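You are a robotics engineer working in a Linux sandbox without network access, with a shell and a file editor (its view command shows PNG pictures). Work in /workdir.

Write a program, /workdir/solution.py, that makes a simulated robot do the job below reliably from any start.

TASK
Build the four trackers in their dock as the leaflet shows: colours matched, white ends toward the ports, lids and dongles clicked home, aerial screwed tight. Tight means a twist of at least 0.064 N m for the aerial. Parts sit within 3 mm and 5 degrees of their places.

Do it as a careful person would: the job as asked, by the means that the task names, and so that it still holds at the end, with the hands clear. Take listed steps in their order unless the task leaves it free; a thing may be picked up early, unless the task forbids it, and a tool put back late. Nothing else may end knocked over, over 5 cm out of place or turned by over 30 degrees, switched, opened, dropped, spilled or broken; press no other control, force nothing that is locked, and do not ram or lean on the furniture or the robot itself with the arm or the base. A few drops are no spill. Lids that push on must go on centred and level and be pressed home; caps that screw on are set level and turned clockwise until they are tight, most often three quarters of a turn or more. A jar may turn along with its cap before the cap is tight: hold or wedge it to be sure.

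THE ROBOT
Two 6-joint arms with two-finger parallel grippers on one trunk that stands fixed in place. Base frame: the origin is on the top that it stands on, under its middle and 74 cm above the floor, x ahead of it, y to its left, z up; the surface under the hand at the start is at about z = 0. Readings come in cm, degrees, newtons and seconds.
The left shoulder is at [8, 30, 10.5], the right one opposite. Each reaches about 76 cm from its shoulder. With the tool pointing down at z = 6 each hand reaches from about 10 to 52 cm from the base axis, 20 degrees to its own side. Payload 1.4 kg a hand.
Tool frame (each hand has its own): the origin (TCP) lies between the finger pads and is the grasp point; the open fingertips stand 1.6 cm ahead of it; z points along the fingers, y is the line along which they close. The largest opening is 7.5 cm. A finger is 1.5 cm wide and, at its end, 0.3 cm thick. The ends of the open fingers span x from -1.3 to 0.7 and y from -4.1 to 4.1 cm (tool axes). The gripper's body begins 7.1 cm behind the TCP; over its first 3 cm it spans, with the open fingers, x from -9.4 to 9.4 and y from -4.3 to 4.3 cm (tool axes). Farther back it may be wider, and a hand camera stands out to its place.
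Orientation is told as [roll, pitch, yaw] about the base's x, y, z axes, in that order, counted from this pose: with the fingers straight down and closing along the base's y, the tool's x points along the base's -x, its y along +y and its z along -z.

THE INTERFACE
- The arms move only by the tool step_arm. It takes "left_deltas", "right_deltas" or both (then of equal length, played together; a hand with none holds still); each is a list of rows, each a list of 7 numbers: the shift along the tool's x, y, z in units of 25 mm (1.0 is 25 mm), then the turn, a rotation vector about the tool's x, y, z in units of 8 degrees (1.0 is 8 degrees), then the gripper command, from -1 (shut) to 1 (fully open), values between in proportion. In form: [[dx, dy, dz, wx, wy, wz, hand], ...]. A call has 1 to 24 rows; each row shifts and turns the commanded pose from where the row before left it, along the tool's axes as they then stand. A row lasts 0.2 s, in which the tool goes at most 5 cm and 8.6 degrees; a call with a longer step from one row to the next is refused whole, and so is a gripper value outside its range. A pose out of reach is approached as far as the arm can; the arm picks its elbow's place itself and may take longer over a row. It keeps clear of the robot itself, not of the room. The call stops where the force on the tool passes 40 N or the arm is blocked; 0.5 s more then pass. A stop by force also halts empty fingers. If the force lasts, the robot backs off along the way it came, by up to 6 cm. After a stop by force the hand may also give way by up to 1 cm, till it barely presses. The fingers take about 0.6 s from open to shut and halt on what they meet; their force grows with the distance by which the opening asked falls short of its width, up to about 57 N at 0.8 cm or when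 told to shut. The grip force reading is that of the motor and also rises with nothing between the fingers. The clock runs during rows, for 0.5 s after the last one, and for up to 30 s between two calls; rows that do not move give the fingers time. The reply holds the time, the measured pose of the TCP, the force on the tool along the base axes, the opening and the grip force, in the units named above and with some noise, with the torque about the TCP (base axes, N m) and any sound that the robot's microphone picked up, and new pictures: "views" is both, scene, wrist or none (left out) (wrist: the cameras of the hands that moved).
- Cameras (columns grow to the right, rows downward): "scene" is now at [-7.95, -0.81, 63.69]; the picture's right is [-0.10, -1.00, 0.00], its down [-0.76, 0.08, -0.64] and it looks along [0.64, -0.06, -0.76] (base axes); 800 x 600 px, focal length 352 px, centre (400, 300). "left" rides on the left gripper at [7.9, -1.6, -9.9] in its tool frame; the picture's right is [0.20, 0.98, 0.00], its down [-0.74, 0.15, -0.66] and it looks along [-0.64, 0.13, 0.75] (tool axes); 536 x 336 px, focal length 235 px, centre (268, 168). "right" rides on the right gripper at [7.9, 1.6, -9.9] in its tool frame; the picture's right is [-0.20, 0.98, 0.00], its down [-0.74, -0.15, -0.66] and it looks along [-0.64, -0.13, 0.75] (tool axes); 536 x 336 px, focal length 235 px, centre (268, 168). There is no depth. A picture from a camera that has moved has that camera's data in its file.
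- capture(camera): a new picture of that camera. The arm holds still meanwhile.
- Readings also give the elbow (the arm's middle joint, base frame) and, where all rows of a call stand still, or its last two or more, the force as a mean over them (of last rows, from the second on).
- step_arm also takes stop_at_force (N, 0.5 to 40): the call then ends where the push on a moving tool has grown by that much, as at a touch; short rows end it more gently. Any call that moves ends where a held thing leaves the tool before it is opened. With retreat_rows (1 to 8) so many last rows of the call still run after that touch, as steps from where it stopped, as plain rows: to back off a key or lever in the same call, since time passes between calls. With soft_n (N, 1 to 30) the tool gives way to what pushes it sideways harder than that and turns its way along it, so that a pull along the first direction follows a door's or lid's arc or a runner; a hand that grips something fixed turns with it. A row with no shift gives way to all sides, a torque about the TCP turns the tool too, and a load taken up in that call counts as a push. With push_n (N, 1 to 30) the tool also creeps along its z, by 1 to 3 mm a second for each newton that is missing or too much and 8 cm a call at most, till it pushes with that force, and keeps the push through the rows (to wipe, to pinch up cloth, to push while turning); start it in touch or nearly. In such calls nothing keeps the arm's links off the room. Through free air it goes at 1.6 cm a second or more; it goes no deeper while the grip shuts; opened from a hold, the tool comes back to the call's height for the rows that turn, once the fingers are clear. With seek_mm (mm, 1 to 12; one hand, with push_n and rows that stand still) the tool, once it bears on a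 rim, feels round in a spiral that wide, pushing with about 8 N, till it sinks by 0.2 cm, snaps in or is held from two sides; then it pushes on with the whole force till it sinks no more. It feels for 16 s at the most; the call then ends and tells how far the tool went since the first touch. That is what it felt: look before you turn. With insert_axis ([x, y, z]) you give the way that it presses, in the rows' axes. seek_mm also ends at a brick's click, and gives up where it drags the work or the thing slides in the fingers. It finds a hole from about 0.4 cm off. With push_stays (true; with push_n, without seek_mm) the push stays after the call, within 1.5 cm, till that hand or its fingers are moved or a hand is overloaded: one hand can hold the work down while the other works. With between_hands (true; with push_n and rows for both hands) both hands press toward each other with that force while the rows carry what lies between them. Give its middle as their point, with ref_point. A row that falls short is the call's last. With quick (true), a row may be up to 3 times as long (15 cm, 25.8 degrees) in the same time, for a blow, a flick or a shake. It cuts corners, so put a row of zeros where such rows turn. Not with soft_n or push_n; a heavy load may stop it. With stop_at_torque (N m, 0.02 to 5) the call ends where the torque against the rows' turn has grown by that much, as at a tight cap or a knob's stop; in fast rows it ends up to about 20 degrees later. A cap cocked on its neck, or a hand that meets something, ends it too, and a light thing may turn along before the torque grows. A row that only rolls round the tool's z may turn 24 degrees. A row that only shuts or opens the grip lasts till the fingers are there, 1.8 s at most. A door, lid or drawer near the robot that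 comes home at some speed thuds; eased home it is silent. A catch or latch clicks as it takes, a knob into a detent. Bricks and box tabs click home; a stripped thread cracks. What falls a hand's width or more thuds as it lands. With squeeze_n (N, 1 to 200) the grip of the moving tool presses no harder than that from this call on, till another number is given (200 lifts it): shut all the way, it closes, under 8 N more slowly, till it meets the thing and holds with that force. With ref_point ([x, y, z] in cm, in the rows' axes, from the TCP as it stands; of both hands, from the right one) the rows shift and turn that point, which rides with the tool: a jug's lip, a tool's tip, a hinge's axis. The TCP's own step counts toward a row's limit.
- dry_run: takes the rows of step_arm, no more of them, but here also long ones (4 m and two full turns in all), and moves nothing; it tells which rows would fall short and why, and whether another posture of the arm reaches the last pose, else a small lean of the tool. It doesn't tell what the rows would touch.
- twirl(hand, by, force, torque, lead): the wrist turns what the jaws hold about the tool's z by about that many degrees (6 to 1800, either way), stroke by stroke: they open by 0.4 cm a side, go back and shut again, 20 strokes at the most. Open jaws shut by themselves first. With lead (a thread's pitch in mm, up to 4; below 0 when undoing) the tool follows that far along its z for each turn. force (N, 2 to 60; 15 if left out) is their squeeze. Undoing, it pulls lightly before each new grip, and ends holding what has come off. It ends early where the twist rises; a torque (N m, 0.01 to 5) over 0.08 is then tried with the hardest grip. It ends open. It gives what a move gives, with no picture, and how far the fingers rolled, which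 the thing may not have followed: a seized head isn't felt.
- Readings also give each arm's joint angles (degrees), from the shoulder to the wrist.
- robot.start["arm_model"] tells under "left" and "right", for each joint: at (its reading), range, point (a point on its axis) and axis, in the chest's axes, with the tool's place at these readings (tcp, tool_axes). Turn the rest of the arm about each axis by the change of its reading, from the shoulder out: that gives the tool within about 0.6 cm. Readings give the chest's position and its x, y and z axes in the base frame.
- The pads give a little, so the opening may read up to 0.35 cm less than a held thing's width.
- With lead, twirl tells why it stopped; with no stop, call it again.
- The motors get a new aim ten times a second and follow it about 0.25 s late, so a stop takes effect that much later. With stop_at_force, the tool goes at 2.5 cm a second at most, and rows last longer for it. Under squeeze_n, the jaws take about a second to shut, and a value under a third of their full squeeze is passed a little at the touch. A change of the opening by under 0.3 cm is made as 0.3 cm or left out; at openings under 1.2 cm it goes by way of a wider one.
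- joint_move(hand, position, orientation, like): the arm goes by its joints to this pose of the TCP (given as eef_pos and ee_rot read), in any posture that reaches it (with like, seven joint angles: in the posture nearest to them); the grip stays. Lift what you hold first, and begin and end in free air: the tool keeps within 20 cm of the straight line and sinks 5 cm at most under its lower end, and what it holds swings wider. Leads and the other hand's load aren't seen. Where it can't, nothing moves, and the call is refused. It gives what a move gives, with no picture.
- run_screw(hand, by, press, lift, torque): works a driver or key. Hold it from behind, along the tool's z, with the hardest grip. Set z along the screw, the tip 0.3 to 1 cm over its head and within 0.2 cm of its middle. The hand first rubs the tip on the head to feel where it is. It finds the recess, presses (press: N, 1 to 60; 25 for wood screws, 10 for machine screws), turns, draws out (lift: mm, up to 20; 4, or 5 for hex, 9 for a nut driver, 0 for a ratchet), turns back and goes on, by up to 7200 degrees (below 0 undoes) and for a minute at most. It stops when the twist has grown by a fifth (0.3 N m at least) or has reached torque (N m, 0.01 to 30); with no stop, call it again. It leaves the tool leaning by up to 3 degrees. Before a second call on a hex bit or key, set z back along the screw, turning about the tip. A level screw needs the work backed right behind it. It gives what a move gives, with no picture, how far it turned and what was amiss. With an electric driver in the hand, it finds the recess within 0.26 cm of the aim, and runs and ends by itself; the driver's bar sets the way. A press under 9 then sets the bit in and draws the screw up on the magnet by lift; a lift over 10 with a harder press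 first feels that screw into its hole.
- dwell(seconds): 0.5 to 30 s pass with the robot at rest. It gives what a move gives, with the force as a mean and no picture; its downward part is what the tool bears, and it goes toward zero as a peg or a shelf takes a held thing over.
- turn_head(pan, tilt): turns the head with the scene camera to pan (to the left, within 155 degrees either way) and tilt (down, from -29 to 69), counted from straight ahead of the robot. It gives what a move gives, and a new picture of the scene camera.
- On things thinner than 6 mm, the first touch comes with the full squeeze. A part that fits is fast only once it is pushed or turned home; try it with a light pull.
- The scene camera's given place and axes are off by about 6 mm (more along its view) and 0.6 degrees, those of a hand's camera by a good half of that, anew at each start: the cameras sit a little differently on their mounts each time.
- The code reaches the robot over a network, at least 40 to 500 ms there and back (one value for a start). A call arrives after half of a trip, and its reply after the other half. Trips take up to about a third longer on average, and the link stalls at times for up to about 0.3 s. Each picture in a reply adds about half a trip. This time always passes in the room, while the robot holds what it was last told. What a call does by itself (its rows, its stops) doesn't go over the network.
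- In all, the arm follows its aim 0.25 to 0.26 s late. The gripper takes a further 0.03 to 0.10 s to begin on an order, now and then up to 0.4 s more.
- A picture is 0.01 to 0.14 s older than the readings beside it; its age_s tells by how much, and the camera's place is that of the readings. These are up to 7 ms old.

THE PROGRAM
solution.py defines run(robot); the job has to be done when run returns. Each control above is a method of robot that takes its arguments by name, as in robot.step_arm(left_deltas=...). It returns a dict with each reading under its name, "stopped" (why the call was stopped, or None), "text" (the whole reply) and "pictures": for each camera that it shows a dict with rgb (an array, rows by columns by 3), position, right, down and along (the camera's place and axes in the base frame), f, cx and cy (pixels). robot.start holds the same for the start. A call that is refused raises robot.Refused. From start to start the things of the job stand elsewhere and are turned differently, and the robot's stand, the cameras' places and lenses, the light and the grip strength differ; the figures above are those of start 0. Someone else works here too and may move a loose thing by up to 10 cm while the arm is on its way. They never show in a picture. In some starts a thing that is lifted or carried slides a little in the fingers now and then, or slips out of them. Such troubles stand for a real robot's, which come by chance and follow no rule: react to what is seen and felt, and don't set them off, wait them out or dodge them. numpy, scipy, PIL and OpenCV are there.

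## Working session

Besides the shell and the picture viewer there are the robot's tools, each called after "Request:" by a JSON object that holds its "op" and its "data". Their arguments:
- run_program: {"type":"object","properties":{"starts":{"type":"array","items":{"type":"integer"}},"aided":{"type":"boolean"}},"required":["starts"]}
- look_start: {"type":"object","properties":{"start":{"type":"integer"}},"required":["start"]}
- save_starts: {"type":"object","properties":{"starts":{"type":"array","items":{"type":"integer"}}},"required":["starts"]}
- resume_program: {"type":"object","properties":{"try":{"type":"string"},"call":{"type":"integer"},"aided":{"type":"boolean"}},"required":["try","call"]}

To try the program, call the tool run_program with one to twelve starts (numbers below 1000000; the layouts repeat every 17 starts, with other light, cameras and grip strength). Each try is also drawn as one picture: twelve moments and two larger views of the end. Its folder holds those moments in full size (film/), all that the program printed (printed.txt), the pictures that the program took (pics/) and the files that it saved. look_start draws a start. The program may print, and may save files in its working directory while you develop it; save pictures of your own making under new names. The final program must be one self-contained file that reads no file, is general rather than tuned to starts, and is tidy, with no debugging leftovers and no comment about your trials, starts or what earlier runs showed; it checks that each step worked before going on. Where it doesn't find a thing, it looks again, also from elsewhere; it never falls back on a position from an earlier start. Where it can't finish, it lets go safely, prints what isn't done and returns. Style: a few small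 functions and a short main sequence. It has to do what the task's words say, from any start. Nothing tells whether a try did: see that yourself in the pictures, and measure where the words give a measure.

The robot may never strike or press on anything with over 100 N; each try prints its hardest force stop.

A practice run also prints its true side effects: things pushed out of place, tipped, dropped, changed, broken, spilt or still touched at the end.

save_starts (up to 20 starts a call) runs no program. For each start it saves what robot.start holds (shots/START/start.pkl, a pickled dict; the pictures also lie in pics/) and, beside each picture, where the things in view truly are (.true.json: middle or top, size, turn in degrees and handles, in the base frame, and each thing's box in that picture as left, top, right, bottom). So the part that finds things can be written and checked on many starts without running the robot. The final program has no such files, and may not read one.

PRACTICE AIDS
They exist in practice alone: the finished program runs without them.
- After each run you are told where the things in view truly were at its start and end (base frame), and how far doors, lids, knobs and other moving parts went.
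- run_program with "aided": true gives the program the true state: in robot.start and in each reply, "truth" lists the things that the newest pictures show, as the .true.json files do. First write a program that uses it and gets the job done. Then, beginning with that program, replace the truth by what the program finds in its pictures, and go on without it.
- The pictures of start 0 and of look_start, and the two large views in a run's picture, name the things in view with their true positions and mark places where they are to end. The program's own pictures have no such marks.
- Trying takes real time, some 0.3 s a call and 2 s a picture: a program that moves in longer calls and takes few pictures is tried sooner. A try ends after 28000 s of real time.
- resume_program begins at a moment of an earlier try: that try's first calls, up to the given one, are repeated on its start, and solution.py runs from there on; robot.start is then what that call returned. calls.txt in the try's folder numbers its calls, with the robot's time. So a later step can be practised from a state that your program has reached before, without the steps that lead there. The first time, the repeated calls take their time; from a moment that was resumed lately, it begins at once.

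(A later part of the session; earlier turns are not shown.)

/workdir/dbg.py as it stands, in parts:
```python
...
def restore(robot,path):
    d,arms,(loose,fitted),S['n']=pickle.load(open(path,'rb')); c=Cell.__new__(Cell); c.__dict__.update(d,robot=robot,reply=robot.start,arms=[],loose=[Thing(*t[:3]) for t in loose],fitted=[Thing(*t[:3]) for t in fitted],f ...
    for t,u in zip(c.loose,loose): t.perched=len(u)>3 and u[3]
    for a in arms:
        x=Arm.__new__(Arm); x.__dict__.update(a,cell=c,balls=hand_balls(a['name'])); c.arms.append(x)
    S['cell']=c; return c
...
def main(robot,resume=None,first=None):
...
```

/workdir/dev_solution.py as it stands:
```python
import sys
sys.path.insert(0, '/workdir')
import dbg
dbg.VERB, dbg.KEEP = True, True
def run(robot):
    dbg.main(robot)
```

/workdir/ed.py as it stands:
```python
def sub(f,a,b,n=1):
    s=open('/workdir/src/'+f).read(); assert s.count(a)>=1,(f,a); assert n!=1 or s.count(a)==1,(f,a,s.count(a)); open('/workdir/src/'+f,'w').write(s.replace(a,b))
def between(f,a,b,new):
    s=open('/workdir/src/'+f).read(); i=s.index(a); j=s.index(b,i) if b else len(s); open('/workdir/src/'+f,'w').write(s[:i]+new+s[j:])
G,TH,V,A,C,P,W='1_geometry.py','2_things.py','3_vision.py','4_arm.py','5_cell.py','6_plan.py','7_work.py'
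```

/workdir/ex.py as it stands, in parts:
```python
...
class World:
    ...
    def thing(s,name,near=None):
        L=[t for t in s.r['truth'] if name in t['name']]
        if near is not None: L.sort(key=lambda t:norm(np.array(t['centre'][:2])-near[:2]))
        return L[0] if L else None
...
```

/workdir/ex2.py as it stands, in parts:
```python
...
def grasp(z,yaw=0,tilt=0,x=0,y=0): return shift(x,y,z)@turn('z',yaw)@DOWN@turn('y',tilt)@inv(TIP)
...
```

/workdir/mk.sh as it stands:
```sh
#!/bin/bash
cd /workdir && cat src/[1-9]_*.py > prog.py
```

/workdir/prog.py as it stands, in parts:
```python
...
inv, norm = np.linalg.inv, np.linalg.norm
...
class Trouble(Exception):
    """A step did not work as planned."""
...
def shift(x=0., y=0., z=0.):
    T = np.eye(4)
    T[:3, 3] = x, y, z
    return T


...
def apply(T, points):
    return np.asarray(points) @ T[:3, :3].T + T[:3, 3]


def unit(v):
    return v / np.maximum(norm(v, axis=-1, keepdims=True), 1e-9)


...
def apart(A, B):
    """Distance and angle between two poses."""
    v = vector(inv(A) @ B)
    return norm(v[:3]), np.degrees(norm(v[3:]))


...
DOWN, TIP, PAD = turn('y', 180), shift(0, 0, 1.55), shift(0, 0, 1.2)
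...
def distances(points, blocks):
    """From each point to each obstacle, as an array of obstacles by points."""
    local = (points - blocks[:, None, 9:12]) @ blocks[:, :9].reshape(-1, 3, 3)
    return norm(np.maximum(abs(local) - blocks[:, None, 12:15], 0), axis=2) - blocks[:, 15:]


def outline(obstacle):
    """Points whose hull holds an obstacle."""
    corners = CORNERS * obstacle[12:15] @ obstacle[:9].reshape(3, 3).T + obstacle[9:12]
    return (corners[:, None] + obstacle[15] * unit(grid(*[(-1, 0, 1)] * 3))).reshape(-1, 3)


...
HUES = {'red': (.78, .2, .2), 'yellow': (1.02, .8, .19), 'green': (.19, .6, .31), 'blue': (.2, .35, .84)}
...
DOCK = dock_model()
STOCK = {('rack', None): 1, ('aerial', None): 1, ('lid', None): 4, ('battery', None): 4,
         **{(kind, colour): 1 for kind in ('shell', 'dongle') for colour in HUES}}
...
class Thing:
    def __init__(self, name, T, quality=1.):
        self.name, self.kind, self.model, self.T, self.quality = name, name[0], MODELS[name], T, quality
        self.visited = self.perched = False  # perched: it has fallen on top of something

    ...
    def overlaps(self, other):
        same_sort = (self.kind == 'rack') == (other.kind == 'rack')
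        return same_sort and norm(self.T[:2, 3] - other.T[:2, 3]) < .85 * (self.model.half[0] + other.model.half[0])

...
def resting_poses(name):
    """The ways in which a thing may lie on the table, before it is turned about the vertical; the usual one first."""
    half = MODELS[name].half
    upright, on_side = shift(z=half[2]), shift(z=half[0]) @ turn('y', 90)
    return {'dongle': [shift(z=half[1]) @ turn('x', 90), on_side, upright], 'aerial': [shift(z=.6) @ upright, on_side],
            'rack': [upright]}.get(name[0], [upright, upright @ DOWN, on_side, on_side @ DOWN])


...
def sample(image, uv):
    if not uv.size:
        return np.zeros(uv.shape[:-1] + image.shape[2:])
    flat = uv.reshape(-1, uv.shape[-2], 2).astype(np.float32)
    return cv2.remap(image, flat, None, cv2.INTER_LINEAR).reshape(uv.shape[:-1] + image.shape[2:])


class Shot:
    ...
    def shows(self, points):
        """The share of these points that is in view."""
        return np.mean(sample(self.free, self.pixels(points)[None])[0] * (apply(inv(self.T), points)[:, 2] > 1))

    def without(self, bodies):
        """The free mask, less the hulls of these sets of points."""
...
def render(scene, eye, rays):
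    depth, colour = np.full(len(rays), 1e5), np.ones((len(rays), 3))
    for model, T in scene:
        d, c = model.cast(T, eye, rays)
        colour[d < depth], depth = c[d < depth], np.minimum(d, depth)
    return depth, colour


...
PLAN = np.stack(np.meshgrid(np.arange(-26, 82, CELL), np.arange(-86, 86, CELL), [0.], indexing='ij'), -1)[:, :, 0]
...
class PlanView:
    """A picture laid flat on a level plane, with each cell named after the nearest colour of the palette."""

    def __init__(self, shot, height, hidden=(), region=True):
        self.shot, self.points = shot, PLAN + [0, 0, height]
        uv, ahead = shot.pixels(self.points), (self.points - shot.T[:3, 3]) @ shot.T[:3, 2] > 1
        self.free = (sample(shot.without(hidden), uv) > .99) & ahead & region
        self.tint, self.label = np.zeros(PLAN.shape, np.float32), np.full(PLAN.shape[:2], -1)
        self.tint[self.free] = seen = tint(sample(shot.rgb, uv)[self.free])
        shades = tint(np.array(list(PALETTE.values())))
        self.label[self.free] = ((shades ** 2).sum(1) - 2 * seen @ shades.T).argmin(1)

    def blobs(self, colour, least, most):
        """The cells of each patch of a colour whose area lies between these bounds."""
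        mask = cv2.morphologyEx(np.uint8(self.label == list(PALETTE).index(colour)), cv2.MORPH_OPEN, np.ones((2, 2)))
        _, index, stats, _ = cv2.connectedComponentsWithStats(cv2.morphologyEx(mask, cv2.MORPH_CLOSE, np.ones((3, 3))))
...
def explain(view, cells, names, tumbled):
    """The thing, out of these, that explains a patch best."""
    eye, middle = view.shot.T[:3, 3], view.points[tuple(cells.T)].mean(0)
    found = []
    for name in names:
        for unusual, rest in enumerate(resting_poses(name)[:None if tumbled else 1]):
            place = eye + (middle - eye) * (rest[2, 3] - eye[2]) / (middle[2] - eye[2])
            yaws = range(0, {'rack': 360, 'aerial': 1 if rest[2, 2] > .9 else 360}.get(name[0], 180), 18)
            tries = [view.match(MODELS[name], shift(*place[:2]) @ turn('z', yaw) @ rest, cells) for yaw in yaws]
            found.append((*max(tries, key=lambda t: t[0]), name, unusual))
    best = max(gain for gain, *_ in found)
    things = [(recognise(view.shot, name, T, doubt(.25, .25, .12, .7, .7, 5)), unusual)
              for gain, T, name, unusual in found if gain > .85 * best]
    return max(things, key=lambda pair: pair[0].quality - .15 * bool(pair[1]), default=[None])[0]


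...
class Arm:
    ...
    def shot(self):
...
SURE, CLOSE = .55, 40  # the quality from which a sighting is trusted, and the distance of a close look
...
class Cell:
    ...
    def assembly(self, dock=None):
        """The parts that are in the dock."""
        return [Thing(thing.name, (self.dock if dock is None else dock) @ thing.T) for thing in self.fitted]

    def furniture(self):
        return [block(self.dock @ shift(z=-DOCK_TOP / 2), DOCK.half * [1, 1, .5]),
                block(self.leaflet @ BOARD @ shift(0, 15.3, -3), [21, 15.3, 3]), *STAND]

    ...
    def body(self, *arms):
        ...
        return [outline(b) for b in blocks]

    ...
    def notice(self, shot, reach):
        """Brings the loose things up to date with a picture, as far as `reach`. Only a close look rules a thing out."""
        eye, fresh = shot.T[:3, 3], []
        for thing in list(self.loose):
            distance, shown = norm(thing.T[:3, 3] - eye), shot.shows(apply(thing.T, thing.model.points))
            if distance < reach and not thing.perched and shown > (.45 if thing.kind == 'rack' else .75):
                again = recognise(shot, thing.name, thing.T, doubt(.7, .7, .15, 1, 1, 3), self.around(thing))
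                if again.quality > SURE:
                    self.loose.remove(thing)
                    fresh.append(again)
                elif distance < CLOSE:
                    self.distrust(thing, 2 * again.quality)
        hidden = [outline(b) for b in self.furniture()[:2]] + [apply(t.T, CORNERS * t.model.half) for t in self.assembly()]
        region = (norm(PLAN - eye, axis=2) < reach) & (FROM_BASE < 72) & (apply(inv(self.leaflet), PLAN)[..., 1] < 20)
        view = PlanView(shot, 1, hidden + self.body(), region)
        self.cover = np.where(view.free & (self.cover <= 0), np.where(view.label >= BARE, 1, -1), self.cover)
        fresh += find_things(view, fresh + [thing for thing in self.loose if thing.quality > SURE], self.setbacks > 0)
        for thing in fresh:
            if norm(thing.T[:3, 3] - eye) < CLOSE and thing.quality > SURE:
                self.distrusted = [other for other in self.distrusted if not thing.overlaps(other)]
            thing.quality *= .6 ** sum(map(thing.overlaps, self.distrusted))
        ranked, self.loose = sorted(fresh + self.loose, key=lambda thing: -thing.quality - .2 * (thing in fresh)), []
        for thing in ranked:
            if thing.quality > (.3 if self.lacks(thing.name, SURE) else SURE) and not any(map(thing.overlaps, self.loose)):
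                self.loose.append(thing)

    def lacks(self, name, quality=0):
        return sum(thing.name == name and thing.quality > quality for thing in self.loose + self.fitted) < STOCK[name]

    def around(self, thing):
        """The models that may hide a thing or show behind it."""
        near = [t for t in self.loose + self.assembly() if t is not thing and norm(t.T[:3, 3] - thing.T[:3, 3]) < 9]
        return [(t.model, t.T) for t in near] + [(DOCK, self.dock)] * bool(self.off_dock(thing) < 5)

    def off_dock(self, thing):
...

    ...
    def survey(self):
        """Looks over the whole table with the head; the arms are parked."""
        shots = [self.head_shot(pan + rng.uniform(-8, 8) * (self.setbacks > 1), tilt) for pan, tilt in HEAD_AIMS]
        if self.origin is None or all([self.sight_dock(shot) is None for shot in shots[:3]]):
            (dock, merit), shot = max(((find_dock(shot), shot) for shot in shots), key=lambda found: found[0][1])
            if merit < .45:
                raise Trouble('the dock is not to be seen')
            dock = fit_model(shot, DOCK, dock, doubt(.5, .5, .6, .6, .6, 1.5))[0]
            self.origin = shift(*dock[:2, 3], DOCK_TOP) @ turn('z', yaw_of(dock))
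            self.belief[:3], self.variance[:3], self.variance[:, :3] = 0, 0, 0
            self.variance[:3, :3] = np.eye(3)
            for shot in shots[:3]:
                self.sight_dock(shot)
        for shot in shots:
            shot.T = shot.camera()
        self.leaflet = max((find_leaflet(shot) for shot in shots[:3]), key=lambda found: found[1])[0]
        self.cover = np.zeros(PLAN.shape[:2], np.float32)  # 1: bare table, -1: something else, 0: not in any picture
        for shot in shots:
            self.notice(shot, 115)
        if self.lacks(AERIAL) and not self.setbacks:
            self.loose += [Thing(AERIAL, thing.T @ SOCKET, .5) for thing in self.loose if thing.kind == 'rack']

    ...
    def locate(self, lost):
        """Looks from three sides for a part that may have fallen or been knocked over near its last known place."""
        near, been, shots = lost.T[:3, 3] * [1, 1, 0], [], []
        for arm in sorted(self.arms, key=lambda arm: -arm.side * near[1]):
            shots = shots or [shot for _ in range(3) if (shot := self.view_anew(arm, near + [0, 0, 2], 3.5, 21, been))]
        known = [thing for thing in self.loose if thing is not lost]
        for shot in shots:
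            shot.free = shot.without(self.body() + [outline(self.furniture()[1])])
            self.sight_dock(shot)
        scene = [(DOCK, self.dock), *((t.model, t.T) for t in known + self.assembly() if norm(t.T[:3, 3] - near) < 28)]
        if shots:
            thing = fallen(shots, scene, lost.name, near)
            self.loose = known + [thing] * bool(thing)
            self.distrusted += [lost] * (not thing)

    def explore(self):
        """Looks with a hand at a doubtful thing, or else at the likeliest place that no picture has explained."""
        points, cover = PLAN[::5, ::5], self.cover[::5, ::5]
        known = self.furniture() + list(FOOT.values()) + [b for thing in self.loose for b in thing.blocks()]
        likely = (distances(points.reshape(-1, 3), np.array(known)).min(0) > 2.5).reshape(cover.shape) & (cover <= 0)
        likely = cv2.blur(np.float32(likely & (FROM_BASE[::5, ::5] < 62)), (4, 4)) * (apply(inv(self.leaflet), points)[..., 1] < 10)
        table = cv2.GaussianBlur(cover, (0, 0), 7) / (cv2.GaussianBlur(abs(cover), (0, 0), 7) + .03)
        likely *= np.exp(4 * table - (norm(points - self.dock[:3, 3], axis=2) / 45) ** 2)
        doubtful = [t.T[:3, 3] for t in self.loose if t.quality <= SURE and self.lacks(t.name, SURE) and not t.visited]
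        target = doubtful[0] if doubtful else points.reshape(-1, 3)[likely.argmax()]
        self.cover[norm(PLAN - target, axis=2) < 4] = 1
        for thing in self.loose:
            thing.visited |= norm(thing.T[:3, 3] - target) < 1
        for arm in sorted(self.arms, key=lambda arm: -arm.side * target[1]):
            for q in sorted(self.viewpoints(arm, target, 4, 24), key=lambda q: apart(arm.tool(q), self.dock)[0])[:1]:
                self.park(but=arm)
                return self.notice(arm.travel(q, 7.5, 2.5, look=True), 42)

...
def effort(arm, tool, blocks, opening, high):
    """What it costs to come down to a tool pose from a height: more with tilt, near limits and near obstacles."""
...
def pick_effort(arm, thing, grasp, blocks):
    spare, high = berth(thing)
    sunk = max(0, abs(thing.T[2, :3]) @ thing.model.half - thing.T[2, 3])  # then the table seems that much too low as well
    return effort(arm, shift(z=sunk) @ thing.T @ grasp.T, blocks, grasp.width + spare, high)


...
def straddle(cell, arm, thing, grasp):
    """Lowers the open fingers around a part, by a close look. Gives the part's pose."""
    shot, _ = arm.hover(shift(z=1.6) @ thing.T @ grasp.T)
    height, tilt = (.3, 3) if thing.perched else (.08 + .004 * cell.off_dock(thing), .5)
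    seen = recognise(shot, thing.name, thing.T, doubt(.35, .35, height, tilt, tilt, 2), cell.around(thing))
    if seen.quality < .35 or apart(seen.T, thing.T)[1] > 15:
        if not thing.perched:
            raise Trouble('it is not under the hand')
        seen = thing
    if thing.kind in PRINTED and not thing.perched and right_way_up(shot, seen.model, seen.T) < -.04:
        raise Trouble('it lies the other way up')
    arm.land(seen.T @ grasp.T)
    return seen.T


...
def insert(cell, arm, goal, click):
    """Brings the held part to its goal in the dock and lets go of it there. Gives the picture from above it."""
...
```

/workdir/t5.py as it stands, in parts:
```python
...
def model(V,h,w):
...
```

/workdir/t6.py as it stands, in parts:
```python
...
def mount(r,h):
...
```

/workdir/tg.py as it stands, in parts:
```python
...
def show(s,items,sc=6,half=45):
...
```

```bash
cd /workdir; export OMP_NUM_THREADS=1; cat > e1.py <<'EOF'
from ed import *
sub(V,"""    \"\"\"A picture laid flat on a level plane, with each cell named after the nearest colour of the palette.\"\"\"

    def __init__(self, shot, height, hidden=(), region=True):
""","""    \"\"\"A picture laid flat on a level plane, with each cell named after the nearest colour of the palette.

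    Nothing counts behind the `hidden` bodies; around the `dull` ones, only the parts' hues do.
    \"\"\"

    def __init__(self, shot, height, hidden=(), dull=(), region=True):
""")
sub(V,""".argmin(1)

    def blobs""",""".argmin(1)
        self.free &= (sample(shot.without(dull), uv) > .99) | (self.label < len(HUES))
        self.label[~self.free] = -1

    def blobs""")
sub(C,"PlanView(shot, 1, hidden + self.body(), region)","PlanView(shot, 1, hidden, self.body(), region)")
sub(C,"shot.free = shot.without(self.body() + [outline(self.furniture()[1])])","shot.free = shot.without([outline(self.furniture()[1])] + self.body() * (lost.name[1] is None))")
sub(C,"norm(thing.T[:3, 3] - eye), shot.shows(apply(thing.T, thing.model.points))","norm(thing.T[:3, 3] - eye), self.shown(shot, thing)")
sub(C,"    def around(self, thing):","""    def shown(self, shot, thing):
        \"\"\"The share of a thing that a picture should show.\"\"\"
        eye, points = shot.T[:3, 3], apply(thing.T, thing.model.points)
        depth = render(self.around(thing), eye, unit(points - eye))[0]
        return shot.shows(points) * np.mean(depth > norm(points - eye, axis=1) - 1.5)

    def around(self, thing):""")
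sub(C,"norm(t.T[:3, 3] - thing.T[:3, 3]) < 9]","2 * (t.kind == thing.kind) <= norm(t.T[:3, 3] - thing.T[:3, 3]) < 12]")
sub(C,"if t is not thing and 2 * (t.kind == thing.kind) <= norm","if 2 * (t.kind == thing.kind) <= norm")
sub(W,"""    if seen.quality < .35 or apart(seen.T, thing.T)[1] > 15:
        if not thing.perched:
            raise Trouble('it is not under the hand')
        seen = thing
""","""    hidden = cell.shown(shot, thing) < .4
    if seen.quality < (SURE if hidden else .35) or apart(seen.T, thing.T)[1] > 15:
        if not (thing.perched or hidden):
            raise Trouble('it is not under the hand')
        seen = thing
""")
sub(P,"""    return effort(arm, shift(z=sunk) @ thing.T @ grasp.T, blocks, grasp.width + spare, high)
""","""    tool = shift(z=sunk) @ thing.T @ grasp.T
    sight = np.linspace(apply(tool, TIP[:3, 3]) + [0, 0, .5], apply(tool, arm.mount[:3, 3]) + [0, 0, 1.6], 15)[1:]
    return effort(arm, tool, blocks, grasp.width + spare, high) + 6 * (distances(sight, blocks).min() < .2)
""")
sub(C,"""        doubtful = [t.T[:3, 3] for t in self.loose if t.quality <= SURE and self.lacks(t.name, SURE) and not t.visited]
""","""        doubtful = [t.T[:3, 3] for t in sorted(self.loose, key=lambda t: t.quality) if not t.visited and
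                    (t.quality <= SURE and self.lacks(t.name, SURE) or self.count(t.name, SURE) > STOCK[t.name])]
""")
sub(C,"""    def lacks(self, name, quality=0):
        return sum(thing.name == name and thing.quality > quality for thing in self.loose + self.fitted) < STOCK[name]
""","""    def count(self, name, quality):
        return sum(thing.name == name and thing.quality > quality for thing in self.loose + self.fitted)

    def lacks(self, name, quality=0):
        return self.count(name, quality) < STOCK[name]
""")
EOF
python3 e1.py; ./mk.sh; grep -n "def around" -A5 prog.py; ls runs/052_start222/ck runs/052_start228/ck | tr '\n' ' '
```

```text
1166:    def around(self, thing):
1167-        """The models that may hide a thing or show behind it."""
1168-        near = [t for t in self.loose + self.assembly() if 2 * (t.kind == thing.kind) <= norm(t.T[:3, 3] - thing.T[:3, 3]) < 12]
1169-        return [(t.model, t.T) for t in near] + [(DOCK, self.dock)] * bool(self.off_dock(thing) < 5)
1170-
1171-    def off_dock(self, thing):
runs/052_start222/ck: 127.pkl 161.pkl 194.pkl 225.pkl 258.pkl 29.pkl 291.pkl 324.pkl 358.pkl 394.pkl 51.pkl 67.pkl 82.pkl  runs/052_start228/ck: 128.pkl 144.pkl 161.pkl 174.pkl 195.pkl 212.pkl 234.pkl 252.pkl 271.pkl 31.pkl 317.pkl 349.pkl 400.pkl 416.pkl 444.pkl 466.pkl 498.pkl 521.pkl 53.pkl 537.pkl 561.pkl 593.pkl 626.pkl 67.pkl 81.pkl 94.pkl 
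```

```bash
cd /workdir; export OMP_NUM_THREADS=1; cat > e1.py <<'EOF'
from ed import *
sub(C,"""        near = [t for t in self.loose + self.assembly() if 2 * (t.kind == thing.kind) <= norm(t.T[:3, 3] - thing.T[:3, 3]) < 12]
        return [(t.model, t.T) for t in near] + [(DOCK, self.dock)] * bool(self.off_dock(thing) < 5)
""","""        others = [t for t in self.loose + self.assembly() if t.name != thing.name or not t.overlaps(thing)]
        near = [(t.model, t.T) for t in others if norm(t.T[:3, 3] - thing.T[:3, 3]) < 12]
        return near + [(DOCK, self.dock)] * bool(self.off_dock(thing) < 7)
""")
between(C,"        doubtful = [t.T[:3, 3] for t in sorted","        for arm in sorted(self.arms, key=lambda arm: -arm.side * target[1]):","""        doubtful = [t.T[:3, 3] for t in sorted(self.loose, key=lambda t: t.quality)
                    if (self.lacks(t.name, SURE) if t.quality <= SURE else self.count(t.name, SURE) > STOCK[t.name])]
        doubtful = [point for point in doubtful if all(norm(point - other) > 2 for other in self.visited)]
        target = doubtful[0] if doubtful else points.reshape(-1, 3)[likely.argmax()]
        self.cover[norm(PLAN - target, axis=2) < 4] = 1
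        self.visited.append(target)
""")
sub(C,"        for shot in shots:\n            self.notice(shot, 115)","        self.visited = []\n        for shot in shots:\n            self.notice(shot, 115)")
sub(TH,"        self.visited = self.perched = False  # perched: it has fallen on top of something","        self.perched = False  # it has fallen on top of something")
EOF
python3 e1.py; ./mk.sh; sed -i 's/focus=None,distrusted=\[\],/focus=None,distrusted=[],visited=[],/' dbg.py; cat > res.sh <<'EOF'
#!/bin/bash
# res.sh run call [stop-condition]
cat > /workdir/solution.py <<EOT
import sys
sys.path.insert(0, '/workdir')
import dbg
dbg.VERB, dbg.KEEP = True, True
dbg.STOP=lambda c,n: ${3:-False}
def run(robot):
    dbg.main(robot,'/workdir/runs/$1/ck/$2.pkl')
EOT
EOF
chmod +x res.sh; ./res.sh 052_start222 82 "n[0]=='battery'"
```

```text
(no output)
```

Request:
{"op": "resume_program", "data": {"try": "052_start222", "call": 82, "aided": true}}

```text
start 222: the program ran to its end; ended at 596 s after 92 calls; force stops 0; side effects: none; picture: runs/053_start222/film.png
truly, at the start (base frame, cm): charging dock middle [22.2, -8.9, 1.8], turned 170.0 degrees; red tracker shell middle [54.4, 41.6, 1.0], turned -157.0 degrees; battery middle [34.2, 36.0, 0.8], turned -62.0 degrees; yellow tracker shell middle [19.8, 27.1, 1.0], turned -114.0 degrees; battery middle [20.9, 18.6, 0.8], turned -157.0 degrees; green tracker shell middle [12.2, 6.7, 1.0], turned 64.0 degrees; battery middle [26.2, 11.5, 0.8], turned 133.0 degrees; blue tracker shell middle [35.7, 5.6, 1.0], turned -55.0 degrees; battery middle [33.9, 27.1, 0.8], turned -3.0 degrees; tracker lid middle [44.8, -6.9, 0.7], turned 114.0 degrees; red dongle middle [45.7, -22.6, 0.6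], turned 63.0 degrees; tracker lid middle [22.7, -29.9, 0.7], turned 110.0 degrees; yellow dongle middle [49.7, -34.8, 0.6], turned -80.0 degrees; tracker lid middle [43.4, -15.4, 0.7], turned -45.0 degrees; green dongle middle [47.4, -29.6, 0.6], turned -100.0 degrees; tracker lid middle [60.2, -29.1, 0.7], turned 122.0 degrees
truly, at the end (base frame, cm): charging dock middle [22.2, -9.0, 1.8], turned 170.0 degrees; red tracker shell middle [33.0, -8.6, 3.0], turned 170.0 degrees; battery middle [34.2, 36.0, 0.8], turned -62.0 degrees; yellow tracker shell middle [26.0, -7.4, 3.0], turned 170.0 degrees; battery middle [20.9, 18.6, 0.8], turned -157.0 degrees; green tracker shell middle [19.1, -6.1, 3.0], turned 170.0 degrees; battery middle [26.2, 11.5, 0.8], turned 133.0 degrees; blue tracker shell middle [12.2, -5.0, 3.0], turned 170.0 degrees; tracker lid middle [44.8, -6.9, 0.7], turned 114.0 degrees; red dongle middle [45.7, -22.6, 0.6], turned 63.0 degrees; yellow dongle middle [49.7, -34.8, 0.6], turned -80.0 degrees; tracker lid middle [43.4, -15.4, 0.7], turned -45.0 degrees; green dongle middle [47.4, -29.6, 0.6], turned -100.0 degrees; blue dongle middle [36.7, -28.8, 0.6], turned -125.0 degrees; leaflet middle [60.9, -0.5, 13.3], turned -92.0 degrees; dongle holder middle [35.0, -40.9, 0.9], turned -76.0 degrees
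87 Trying again: it is not under the hand.
110 Trying again: it has slipped from the fingers.
calls 174 fitted 5 real 255s
```

```bash
cd /workdir; grep -v "dock resid" runs/053_start222/o.txt | cut -c1-240 | head -40; ./res.sh 052_start228 400
```

```text
  82   330 === install ('shell', 'yellow') -3.5 real 110s
  82   330   plan 0.2s left ('shell', 'yellow') [19.7 27.2  0.7] q0.93 yaw 180 tilt -8 -8 cost 0.7   [-3.5 -2.2] 
  85   340   notice im1 gone [(('shell', 'yellow'), array([20., 27.]))] new [(('shell', 'yellow'), array([13., 27.]), np.float64(0.7))]
  85   340   plan 4.5s left ('shell', 'yellow') [13.5 27.3  0.8] q0.70 yaw 270 tilt 16 16 cost 18.3 ASIDE SLANT mm [-0.1, 0.4, -3.4] deg [0.1, 1.1, -21.8] [24.5  3. ] up [-0.  0.  1.]->[0. 0. 1.]
  86   348   notice im2 gone [] new []
  87   351    straddle q0.41 mm [-8.7, -0.1, -1.4] deg [-0.7, -0.0, 179.9] im3
  87   351   !! straddle it is not under the hand
  87   351  !! take it is not under the hand
  87   351 !! install it is not under the hand
  87   351 PRINT Trying again: it is not under the hand.
  87   351 recover
  96   379 dock not seen im4
  96   379 dock not seen im5
  96   379 FALLEN 5.5s ('shell', 'yellow') merit 0.63 table [12.07 26.81  0.93] up [0. 0. 1.] from [-1. -1.] true-est [0.3, -2.1, 0.7] yaw -115/-114 tilt 0 im6 im7 im8
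 102   401 survey 15 dock mm [0.7, -1.5, 0.0] deg [0.0, 0.0, 0.2] bat:0.94 bat:0.91 bat:0.90 bat:0.89 lid:0.98 lid:0.97 lid:0.92 lid:0.92 ydon:0.87 gdon:0.86 rac:0.86 bdon:0.75 rdon:0.71 yshe:0.70 rshe:0.56
 102   401 === install ('shell', 'yellow') -3.5 real 154s
 102   401   plan 4.1s left ('shell', 'yellow') [12.1 26.8  0.9] q0.70 yaw 90 tilt 8 8 cost 19.8 ASIDE SLANT mm [-2.2, -0.4, -4.6] deg [-5.1, 1.7, -23.7] [27.  3.] up [0. 0. 1.]->[0. 0. 1.]
 103   415   notice im9 gone [] new []
 104   418    straddle q0.82 mm [-1.5, -1.3, 0.0] deg [-0.1, -0.0, -0.6] im10
 107   421   straddle moved mm [-1.5, -1.3, 0.0] deg [-0.1, -0.0, -0.6] true-est [0.8, -4.0, 0.7] yaw -115/-115 tilt 0 landed mm [-0.5, -0.4, 0.7] deg [0.1, 0.5, -0.2]
 109   425   > step_arm stopped in row 4 (left hand): the held thing left the tool; the commanded pose is now the measured one ['stopped in row 4 (left hand): the held thing left the tool; the commanded pose is now the measured one'] {'left
 110   426  !! take it has slipped from the fingers
 110   426 !! install it has slipped from the fingers
 110   426 PRINT Trying again: it has slipped from the fingers.
 110   426 recover
 119   452 dock not seen im11
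 119   452 dock not seen im12
 119   452 dock not seen im13
 119   452 FALLEN 5.2s ('shell', 'yellow') merit 0.66 table [12.55 27.49  0.93] up [0. 0. 1.] from [0. 1.] true-est [0.5, -2.9, 0.7] yaw -86/-86 tilt 0 im14 im15 im16
 125   474 survey 15 dock mm [0.7, -1.5, 0.0] deg [0.0, 0.0, 0.2] bat:0.91 bat:0.90 bat:0.89 bat:0.89 lid:0.99 lid:0.96 lid:0.91 lid:0.88 gdon:0.87 rac:0.86 bdon:0.79 ydon:0.77 rdon:0.75 yshe:0.70 rshe:0.56
 125   474 === install ('shell', 'yellow') -3.5 real 193s
 125   474   plan 2.3s left ('shell', 'yellow') [12.5 27.5  0.9] q0.70 yaw 90 tilt 16 16 cost 15.1 ASIDE SLANT mm [-0.5, -0.2, -2.4] deg [-1.3, 0.2, -8.3] [24.5  3. ] up [0. 0. 1.]->[0. 0. 1.]
 126   485   notice im17 gone [] new []
 127   487    straddle q0.84 mm [-0.4, -0.7, -0.2] deg [-0.1, 0.3, -0.1] im18
 128   489   straddle moved mm [-0.4, -0.7, -0.2] deg [-0.1, 0.3, -0.1] true-est [1.3, -3.3, 0.9] yaw -86/-86 tilt 0 landed mm [1.4, 0.7, -0.4] deg [-0.1, 0.5, -0.1]
 130   492  took w 4.33 of 4.80 43.1
 130   492  set down [24.5   3.    0.93]
 136   508   plan 0.1s right ('shell', 'yellow') [24.5  3.   0.9] q1.00 yaw 270 tilt 0 0 cost 0.3   [-3.5 -2.2] 
 139   519   notice im19 gone [] new []
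 140   522    straddle q0.93 mm [-0.8, -2.2, 0.0] deg [0.1, 0.0, -0.3] im20
```

Request:
{"op": "resume_program", "data": {"try": "052_start228", "call": 400, "aided": true}}

```text
start 228: the program ran to its end; ended at 1210 s after 35 calls; force stops 0; side effects: none; picture: runs/054_start228/film.png
truly, at the start (base frame, cm): charging dock middle [31.2, -10.2, 1.8], turned 137.0 degrees; red tracker shell middle [-4.4, 11.1, 1.0], turned -16.0 degrees; battery middle [12.4, 4.6, 0.8], turned -175.0 degrees; yellow tracker shell middle [32.6, -30.1, 1.0], turned 62.0 degrees; battery middle [6.3, 11.8, 0.8], turned -157.0 degrees; green tracker shell middle [19.9, 18.1, 1.0], turned -126.0 degrees; battery middle [-1.5, -9.1, 0.8], turned -32.0 degrees; blue tracker shell middle [13.5, -19.3, 1.0], turned -139.0 degrees; battery middle [45.2, -5.5, 0.8], turned -73.0 degrees; tracker lid middle [48.6, -34.4, 0.7], turned -48.0 degrees; red dongle middle [47.2, -20.7, 0.6], turned -134.0 degrees; tracker lid middle [38.2, -46.1, 0.7], turned -114.0 degrees; yellow dongle middle [65.1, -25.3, 0.6], turned 102.0 degrees; tracker lid middle [31.5, 7.3, 0.7], turned -132.0 degrees; green dongle middle [28.9, -37.8, 0.6], turned -162.0 degrees; tracker lid middle [54.8, -17.8, 0.7], turned 43.0 degrees
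truly, at the end (base frame, cm): charging dock middle [31.2, -10.2, 1.8], turned 137.0 degrees; green tracker shell middle [30.2, -6.3, 3.0], turned 137.0 degrees; blue tracker shell middle [25.1, -1.4, 3.0], turned 137.0 degrees; tracker lid middle [30.2, -6.3, 4.3], turned -43.0 degrees; tracker lid middle [25.1, -1.4, 4.3], turned -43.0 degrees; blue dongle middle [20.5, -6.2, 3.8], turned -43.0 degrees; leaflet middle [51.8, 7.3, 13.3], turned -45.0 degrees
calls 435 fitted 17 real 562s
```

```bash
cd /workdir; grep -v "dock resid" runs/054_start228/o.txt | cut -c1-200 | head -24
```

```text
 400  1139 === install ('dongle', 'red') -10.5 real 509s
 400  1139   plan 0.3s right ('dongle', 'red') [ 47.2 -21.5   0.6] q0.93 yaw 90 tilt 78 0 cost 4.8   [-10.5   4.4] 
 401  1143   notice im1 gone [] new []
 402  1146    straddle q0.63 mm [0.3, 0.0, -0.0] deg [-0.0, -1.3, -0.0] im2
 404  1149   straddle moved mm [0.3, 0.0, -0.0] deg [-0.0, -1.3, -0.0] true-est [0.4, 6.3, -0.5] yaw -134/-135 tilt 90 landed mm [1.2, -1.4, 0.3] deg [-0.2, -0.2, 0.5]
 406  1152  took w 1.71 of 1.78 40.1
 422  1177   touch True 5
 423  1178    gauge 1.00  mm [0.2, -17.0, 17.8] deg [-75.7, -0.1, -0.1] true-est in dock [0.5, -1.0, -0.2] tilt 3/3 im3 held [ 0.34 -0.02  2.92] tilt 2
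 425  1182   sight 1.00  mm [-0.1, -0.0, -0.0] deg [-0.0, 0.1, -0.0] true-est in dock [0.8, -0.5, -0.6] tilt 1/0 im4 
 426  1185   sight 1.00  mm [0.0, 0.1, 0.0] deg [0.0, -0.1, 0.0] true-est in dock [0.2, -0.7, -0.4] tilt 1/1 im5 
 427  1188   sight 0.89  mm [0.1, -0.0, -0.0] deg [-0.0, -0.1, 0.0] true-est in dock [0.5, -0.7, -0.3] tilt 0/0 im6 
 429  1199  feel_in True mm [-0.7, -0.3, 5.5] deg [0.6, 0.1, 0.3]
 430  1201   > step_arm None ['heard: snap'] {'right': [0.0, -1.7, 11.3]}
 431  1203  click True 1 mm [-1.7, -1.5, 1.2] deg [0.3, -0.3, 0.2]
 434  1206  INSPECT ('dongle', 'red') ok agreed 0.97 mm [-0.2, -0.5, -0.6] deg [0.1, -0.4, -0.1] TRUE off [0.4, 0.7, -0.0] yaw 0 tilt 0 im7
 435  1210 END real 562s
```

```bash
cd /workdir; grep -v "dock resid" runs/052_start229/o.txt | awk '($1>=158 && $1<=166) || ($1>=370 && $1<=420)' | cut -c1-250 | head -64
```

```text
 158   538  feel_in True mm [-1.7, -1.4, -0.5] deg [-0.4, 0.7, -0.1]
 161   542  INSPECT ('battery', None) ok agreed 0.98 mm [-0.1, -0.7, -0.5] deg [0.4, -0.8, 0.0] TRUE off [-1.6, -0.4, 0.1] yaw 0 tilt 0 im50
 161   542 === install ('battery', None) -3.5 real 317s
 161   542   plan 0.6s right ('battery', None) [ 15.1 -24.3   0.8] q0.86 yaw 180 tilt 16 16 cost 6.0   [-3.5 -2.4] 
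 163   551   notice im51 gone [] new []
 164   552    > step_arm None ["right hand out of reach, approached as far as the arm can: row 2 (row 2: the arm would meet the robot's body; short by 0.9 cm and 0.0 degrees)"] {'right': [-0.8, -0.3, -0.2]}
 165   553   !! straddle the right arm stopped: out of reach
 165   553  !! take the right arm stopped: out of reach
 165   553 !! install the right arm stopped: out of reach
 165   553 PRINT Trying again: the right arm stopped: out of reach.
 165   553 recover
 371  1117    notice im114 gone [] new [(('dongle', 'green'), array([ 32., -58.]), np.float64(0.7))]
 371  1117   explored 4 gdon:0.70 rdon:0.81 rac:0.78 ydon:0.77
 371  1117   plan 0.3s right ('dongle', 'green') [ 32.  -57.9   0.6] q0.70 yaw 90 tilt 66 0 cost 5.2   [3.5 4.4] 
 372  1120   notice im115 gone [] new []
 372  1120   explore; lacks [('dongle', 'green')]
 373  1124    notice im116 gone [] new [(('battery', None), array([ 62., -39.]), np.float64(0.55))]
 373  1124   explored 5 rac:0.78 gdon:0.62 rdon:0.81 ydon:0.77 bat:0.55
 373  1124   plan 0.2s right ('dongle', 'green') [ 32.  -58.2   0.6] q0.62 yaw 90 tilt 66 0 cost 5.1   [3.5 4.4] 
 374  1128   notice im117 gone [] new []
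 374  1128   explore; lacks [('dongle', 'green')]
 376  1136    notice im118 gone [(('dongle', 'green'), array([ 32., -58.]))] new []
 376  1136   explored 4 rac:0.69 rdon:0.81 ydon:0.57 bat:0.55
 382  1154   survey 4 dock mm [1.0, -1.2, 0.0] deg [0.0, 0.0, -0.3] rdon:0.84 rac:0.71 ydon:0.57 bat:0.55
 382  1154   explore; lacks [('dongle', 'green')]
 383  1162    notice im119 gone [] new []
 383  1162   explored 4 rdon:0.84 rac:0.71 ydon:0.57 bat:0.55
 383  1162   explore; lacks [('dongle', 'green')]
 385  1173    notice im120 gone [] new []
 385  1173   explored 4 ydon:0.70 rdon:0.84 rac:0.71 bat:0.55
 385  1173   explore; lacks [('dongle', 'green')]
 386  1175    notice im121 gone [] new []
 386  1175   explored 4 rdon:0.84 ydon:0.61 rac:0.71 bat:0.55
 386  1175   explore; lacks [('dongle', 'green')]
 388  1182    notice im122 gone [(('battery', None), array([ 62., -39.]))] new []
 388  1182   explored 3 rdon:0.87 rac:0.71 ydon:0.61
 388  1182   explore; lacks [('dongle', 'green')]
 389  1185    notice im123 gone [] new []
 389  1185   explored 3 rac:0.78 rdon:0.78 ydon:0.61
 389  1185   explore; lacks [('dongle', 'green')]
 390  1189    notice im124 gone [] new []
 390  1189   explored 3 rdon:0.86 rac:0.78 ydon:0.61
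 390  1189   explore; lacks [('dongle', 'green')]
 391  1192    notice im125 gone [] new []
 391  1192   explored 3 rdon:0.86 rac:0.78 ydon:0.61
 391  1192   explore; lacks [('dongle', 'green')]
 392  1197    notice im126 gone [] new []
 392  1197   explored 3 rdon:0.82 rac:0.78 ydon:0.61
 392  1197   explore; lacks [('dongle', 'green')]
 393  1201    notice im127 gone [] new []
 393  1201   explored 3 rdon:0.82 rac:0.78 ydon:0.61
 393  1201   explore; lacks [('dongle', 'green')]
 394  1204    notice im128 gone [] new []
 394  1204   explored 3 rac:0.81 rdon:0.82 ydon:0.61
 394  1204   explore; lacks [('dongle', 'green')]
 395  1209    notice im129 gone [] new []
 395  1209   explored 3 rdon:0.82 rac:0.81 ydon:0.61
 395  1209   explore; lacks [('dongle', 'green')]
 396  1212    notice im130 gone [] new []
 396  1212   explored 3 rdon:0.82 rac:0.81 ydon:0.61
 396  1212  !! approach it is not to be found
 396  1212 !! install it is not to be found
 396  1212 PRINT Trying again: it is not to be found.
 396  1212 recover
```

```bash
cd /workdir; export OMP_NUM_THREADS=1; cat > e1.py <<'EOF'
from ed import *
sub(V,"enumerate(resting_poses(name)[:None if tumbled else 1])","enumerate(resting_poses(name)[:None if tumbled else 1 + (name[0] == 'dongle')])")
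EOF
python3 e1.py; ./mk.sh; cp dev_solution.py solution.py
```

```text
(no output)
```

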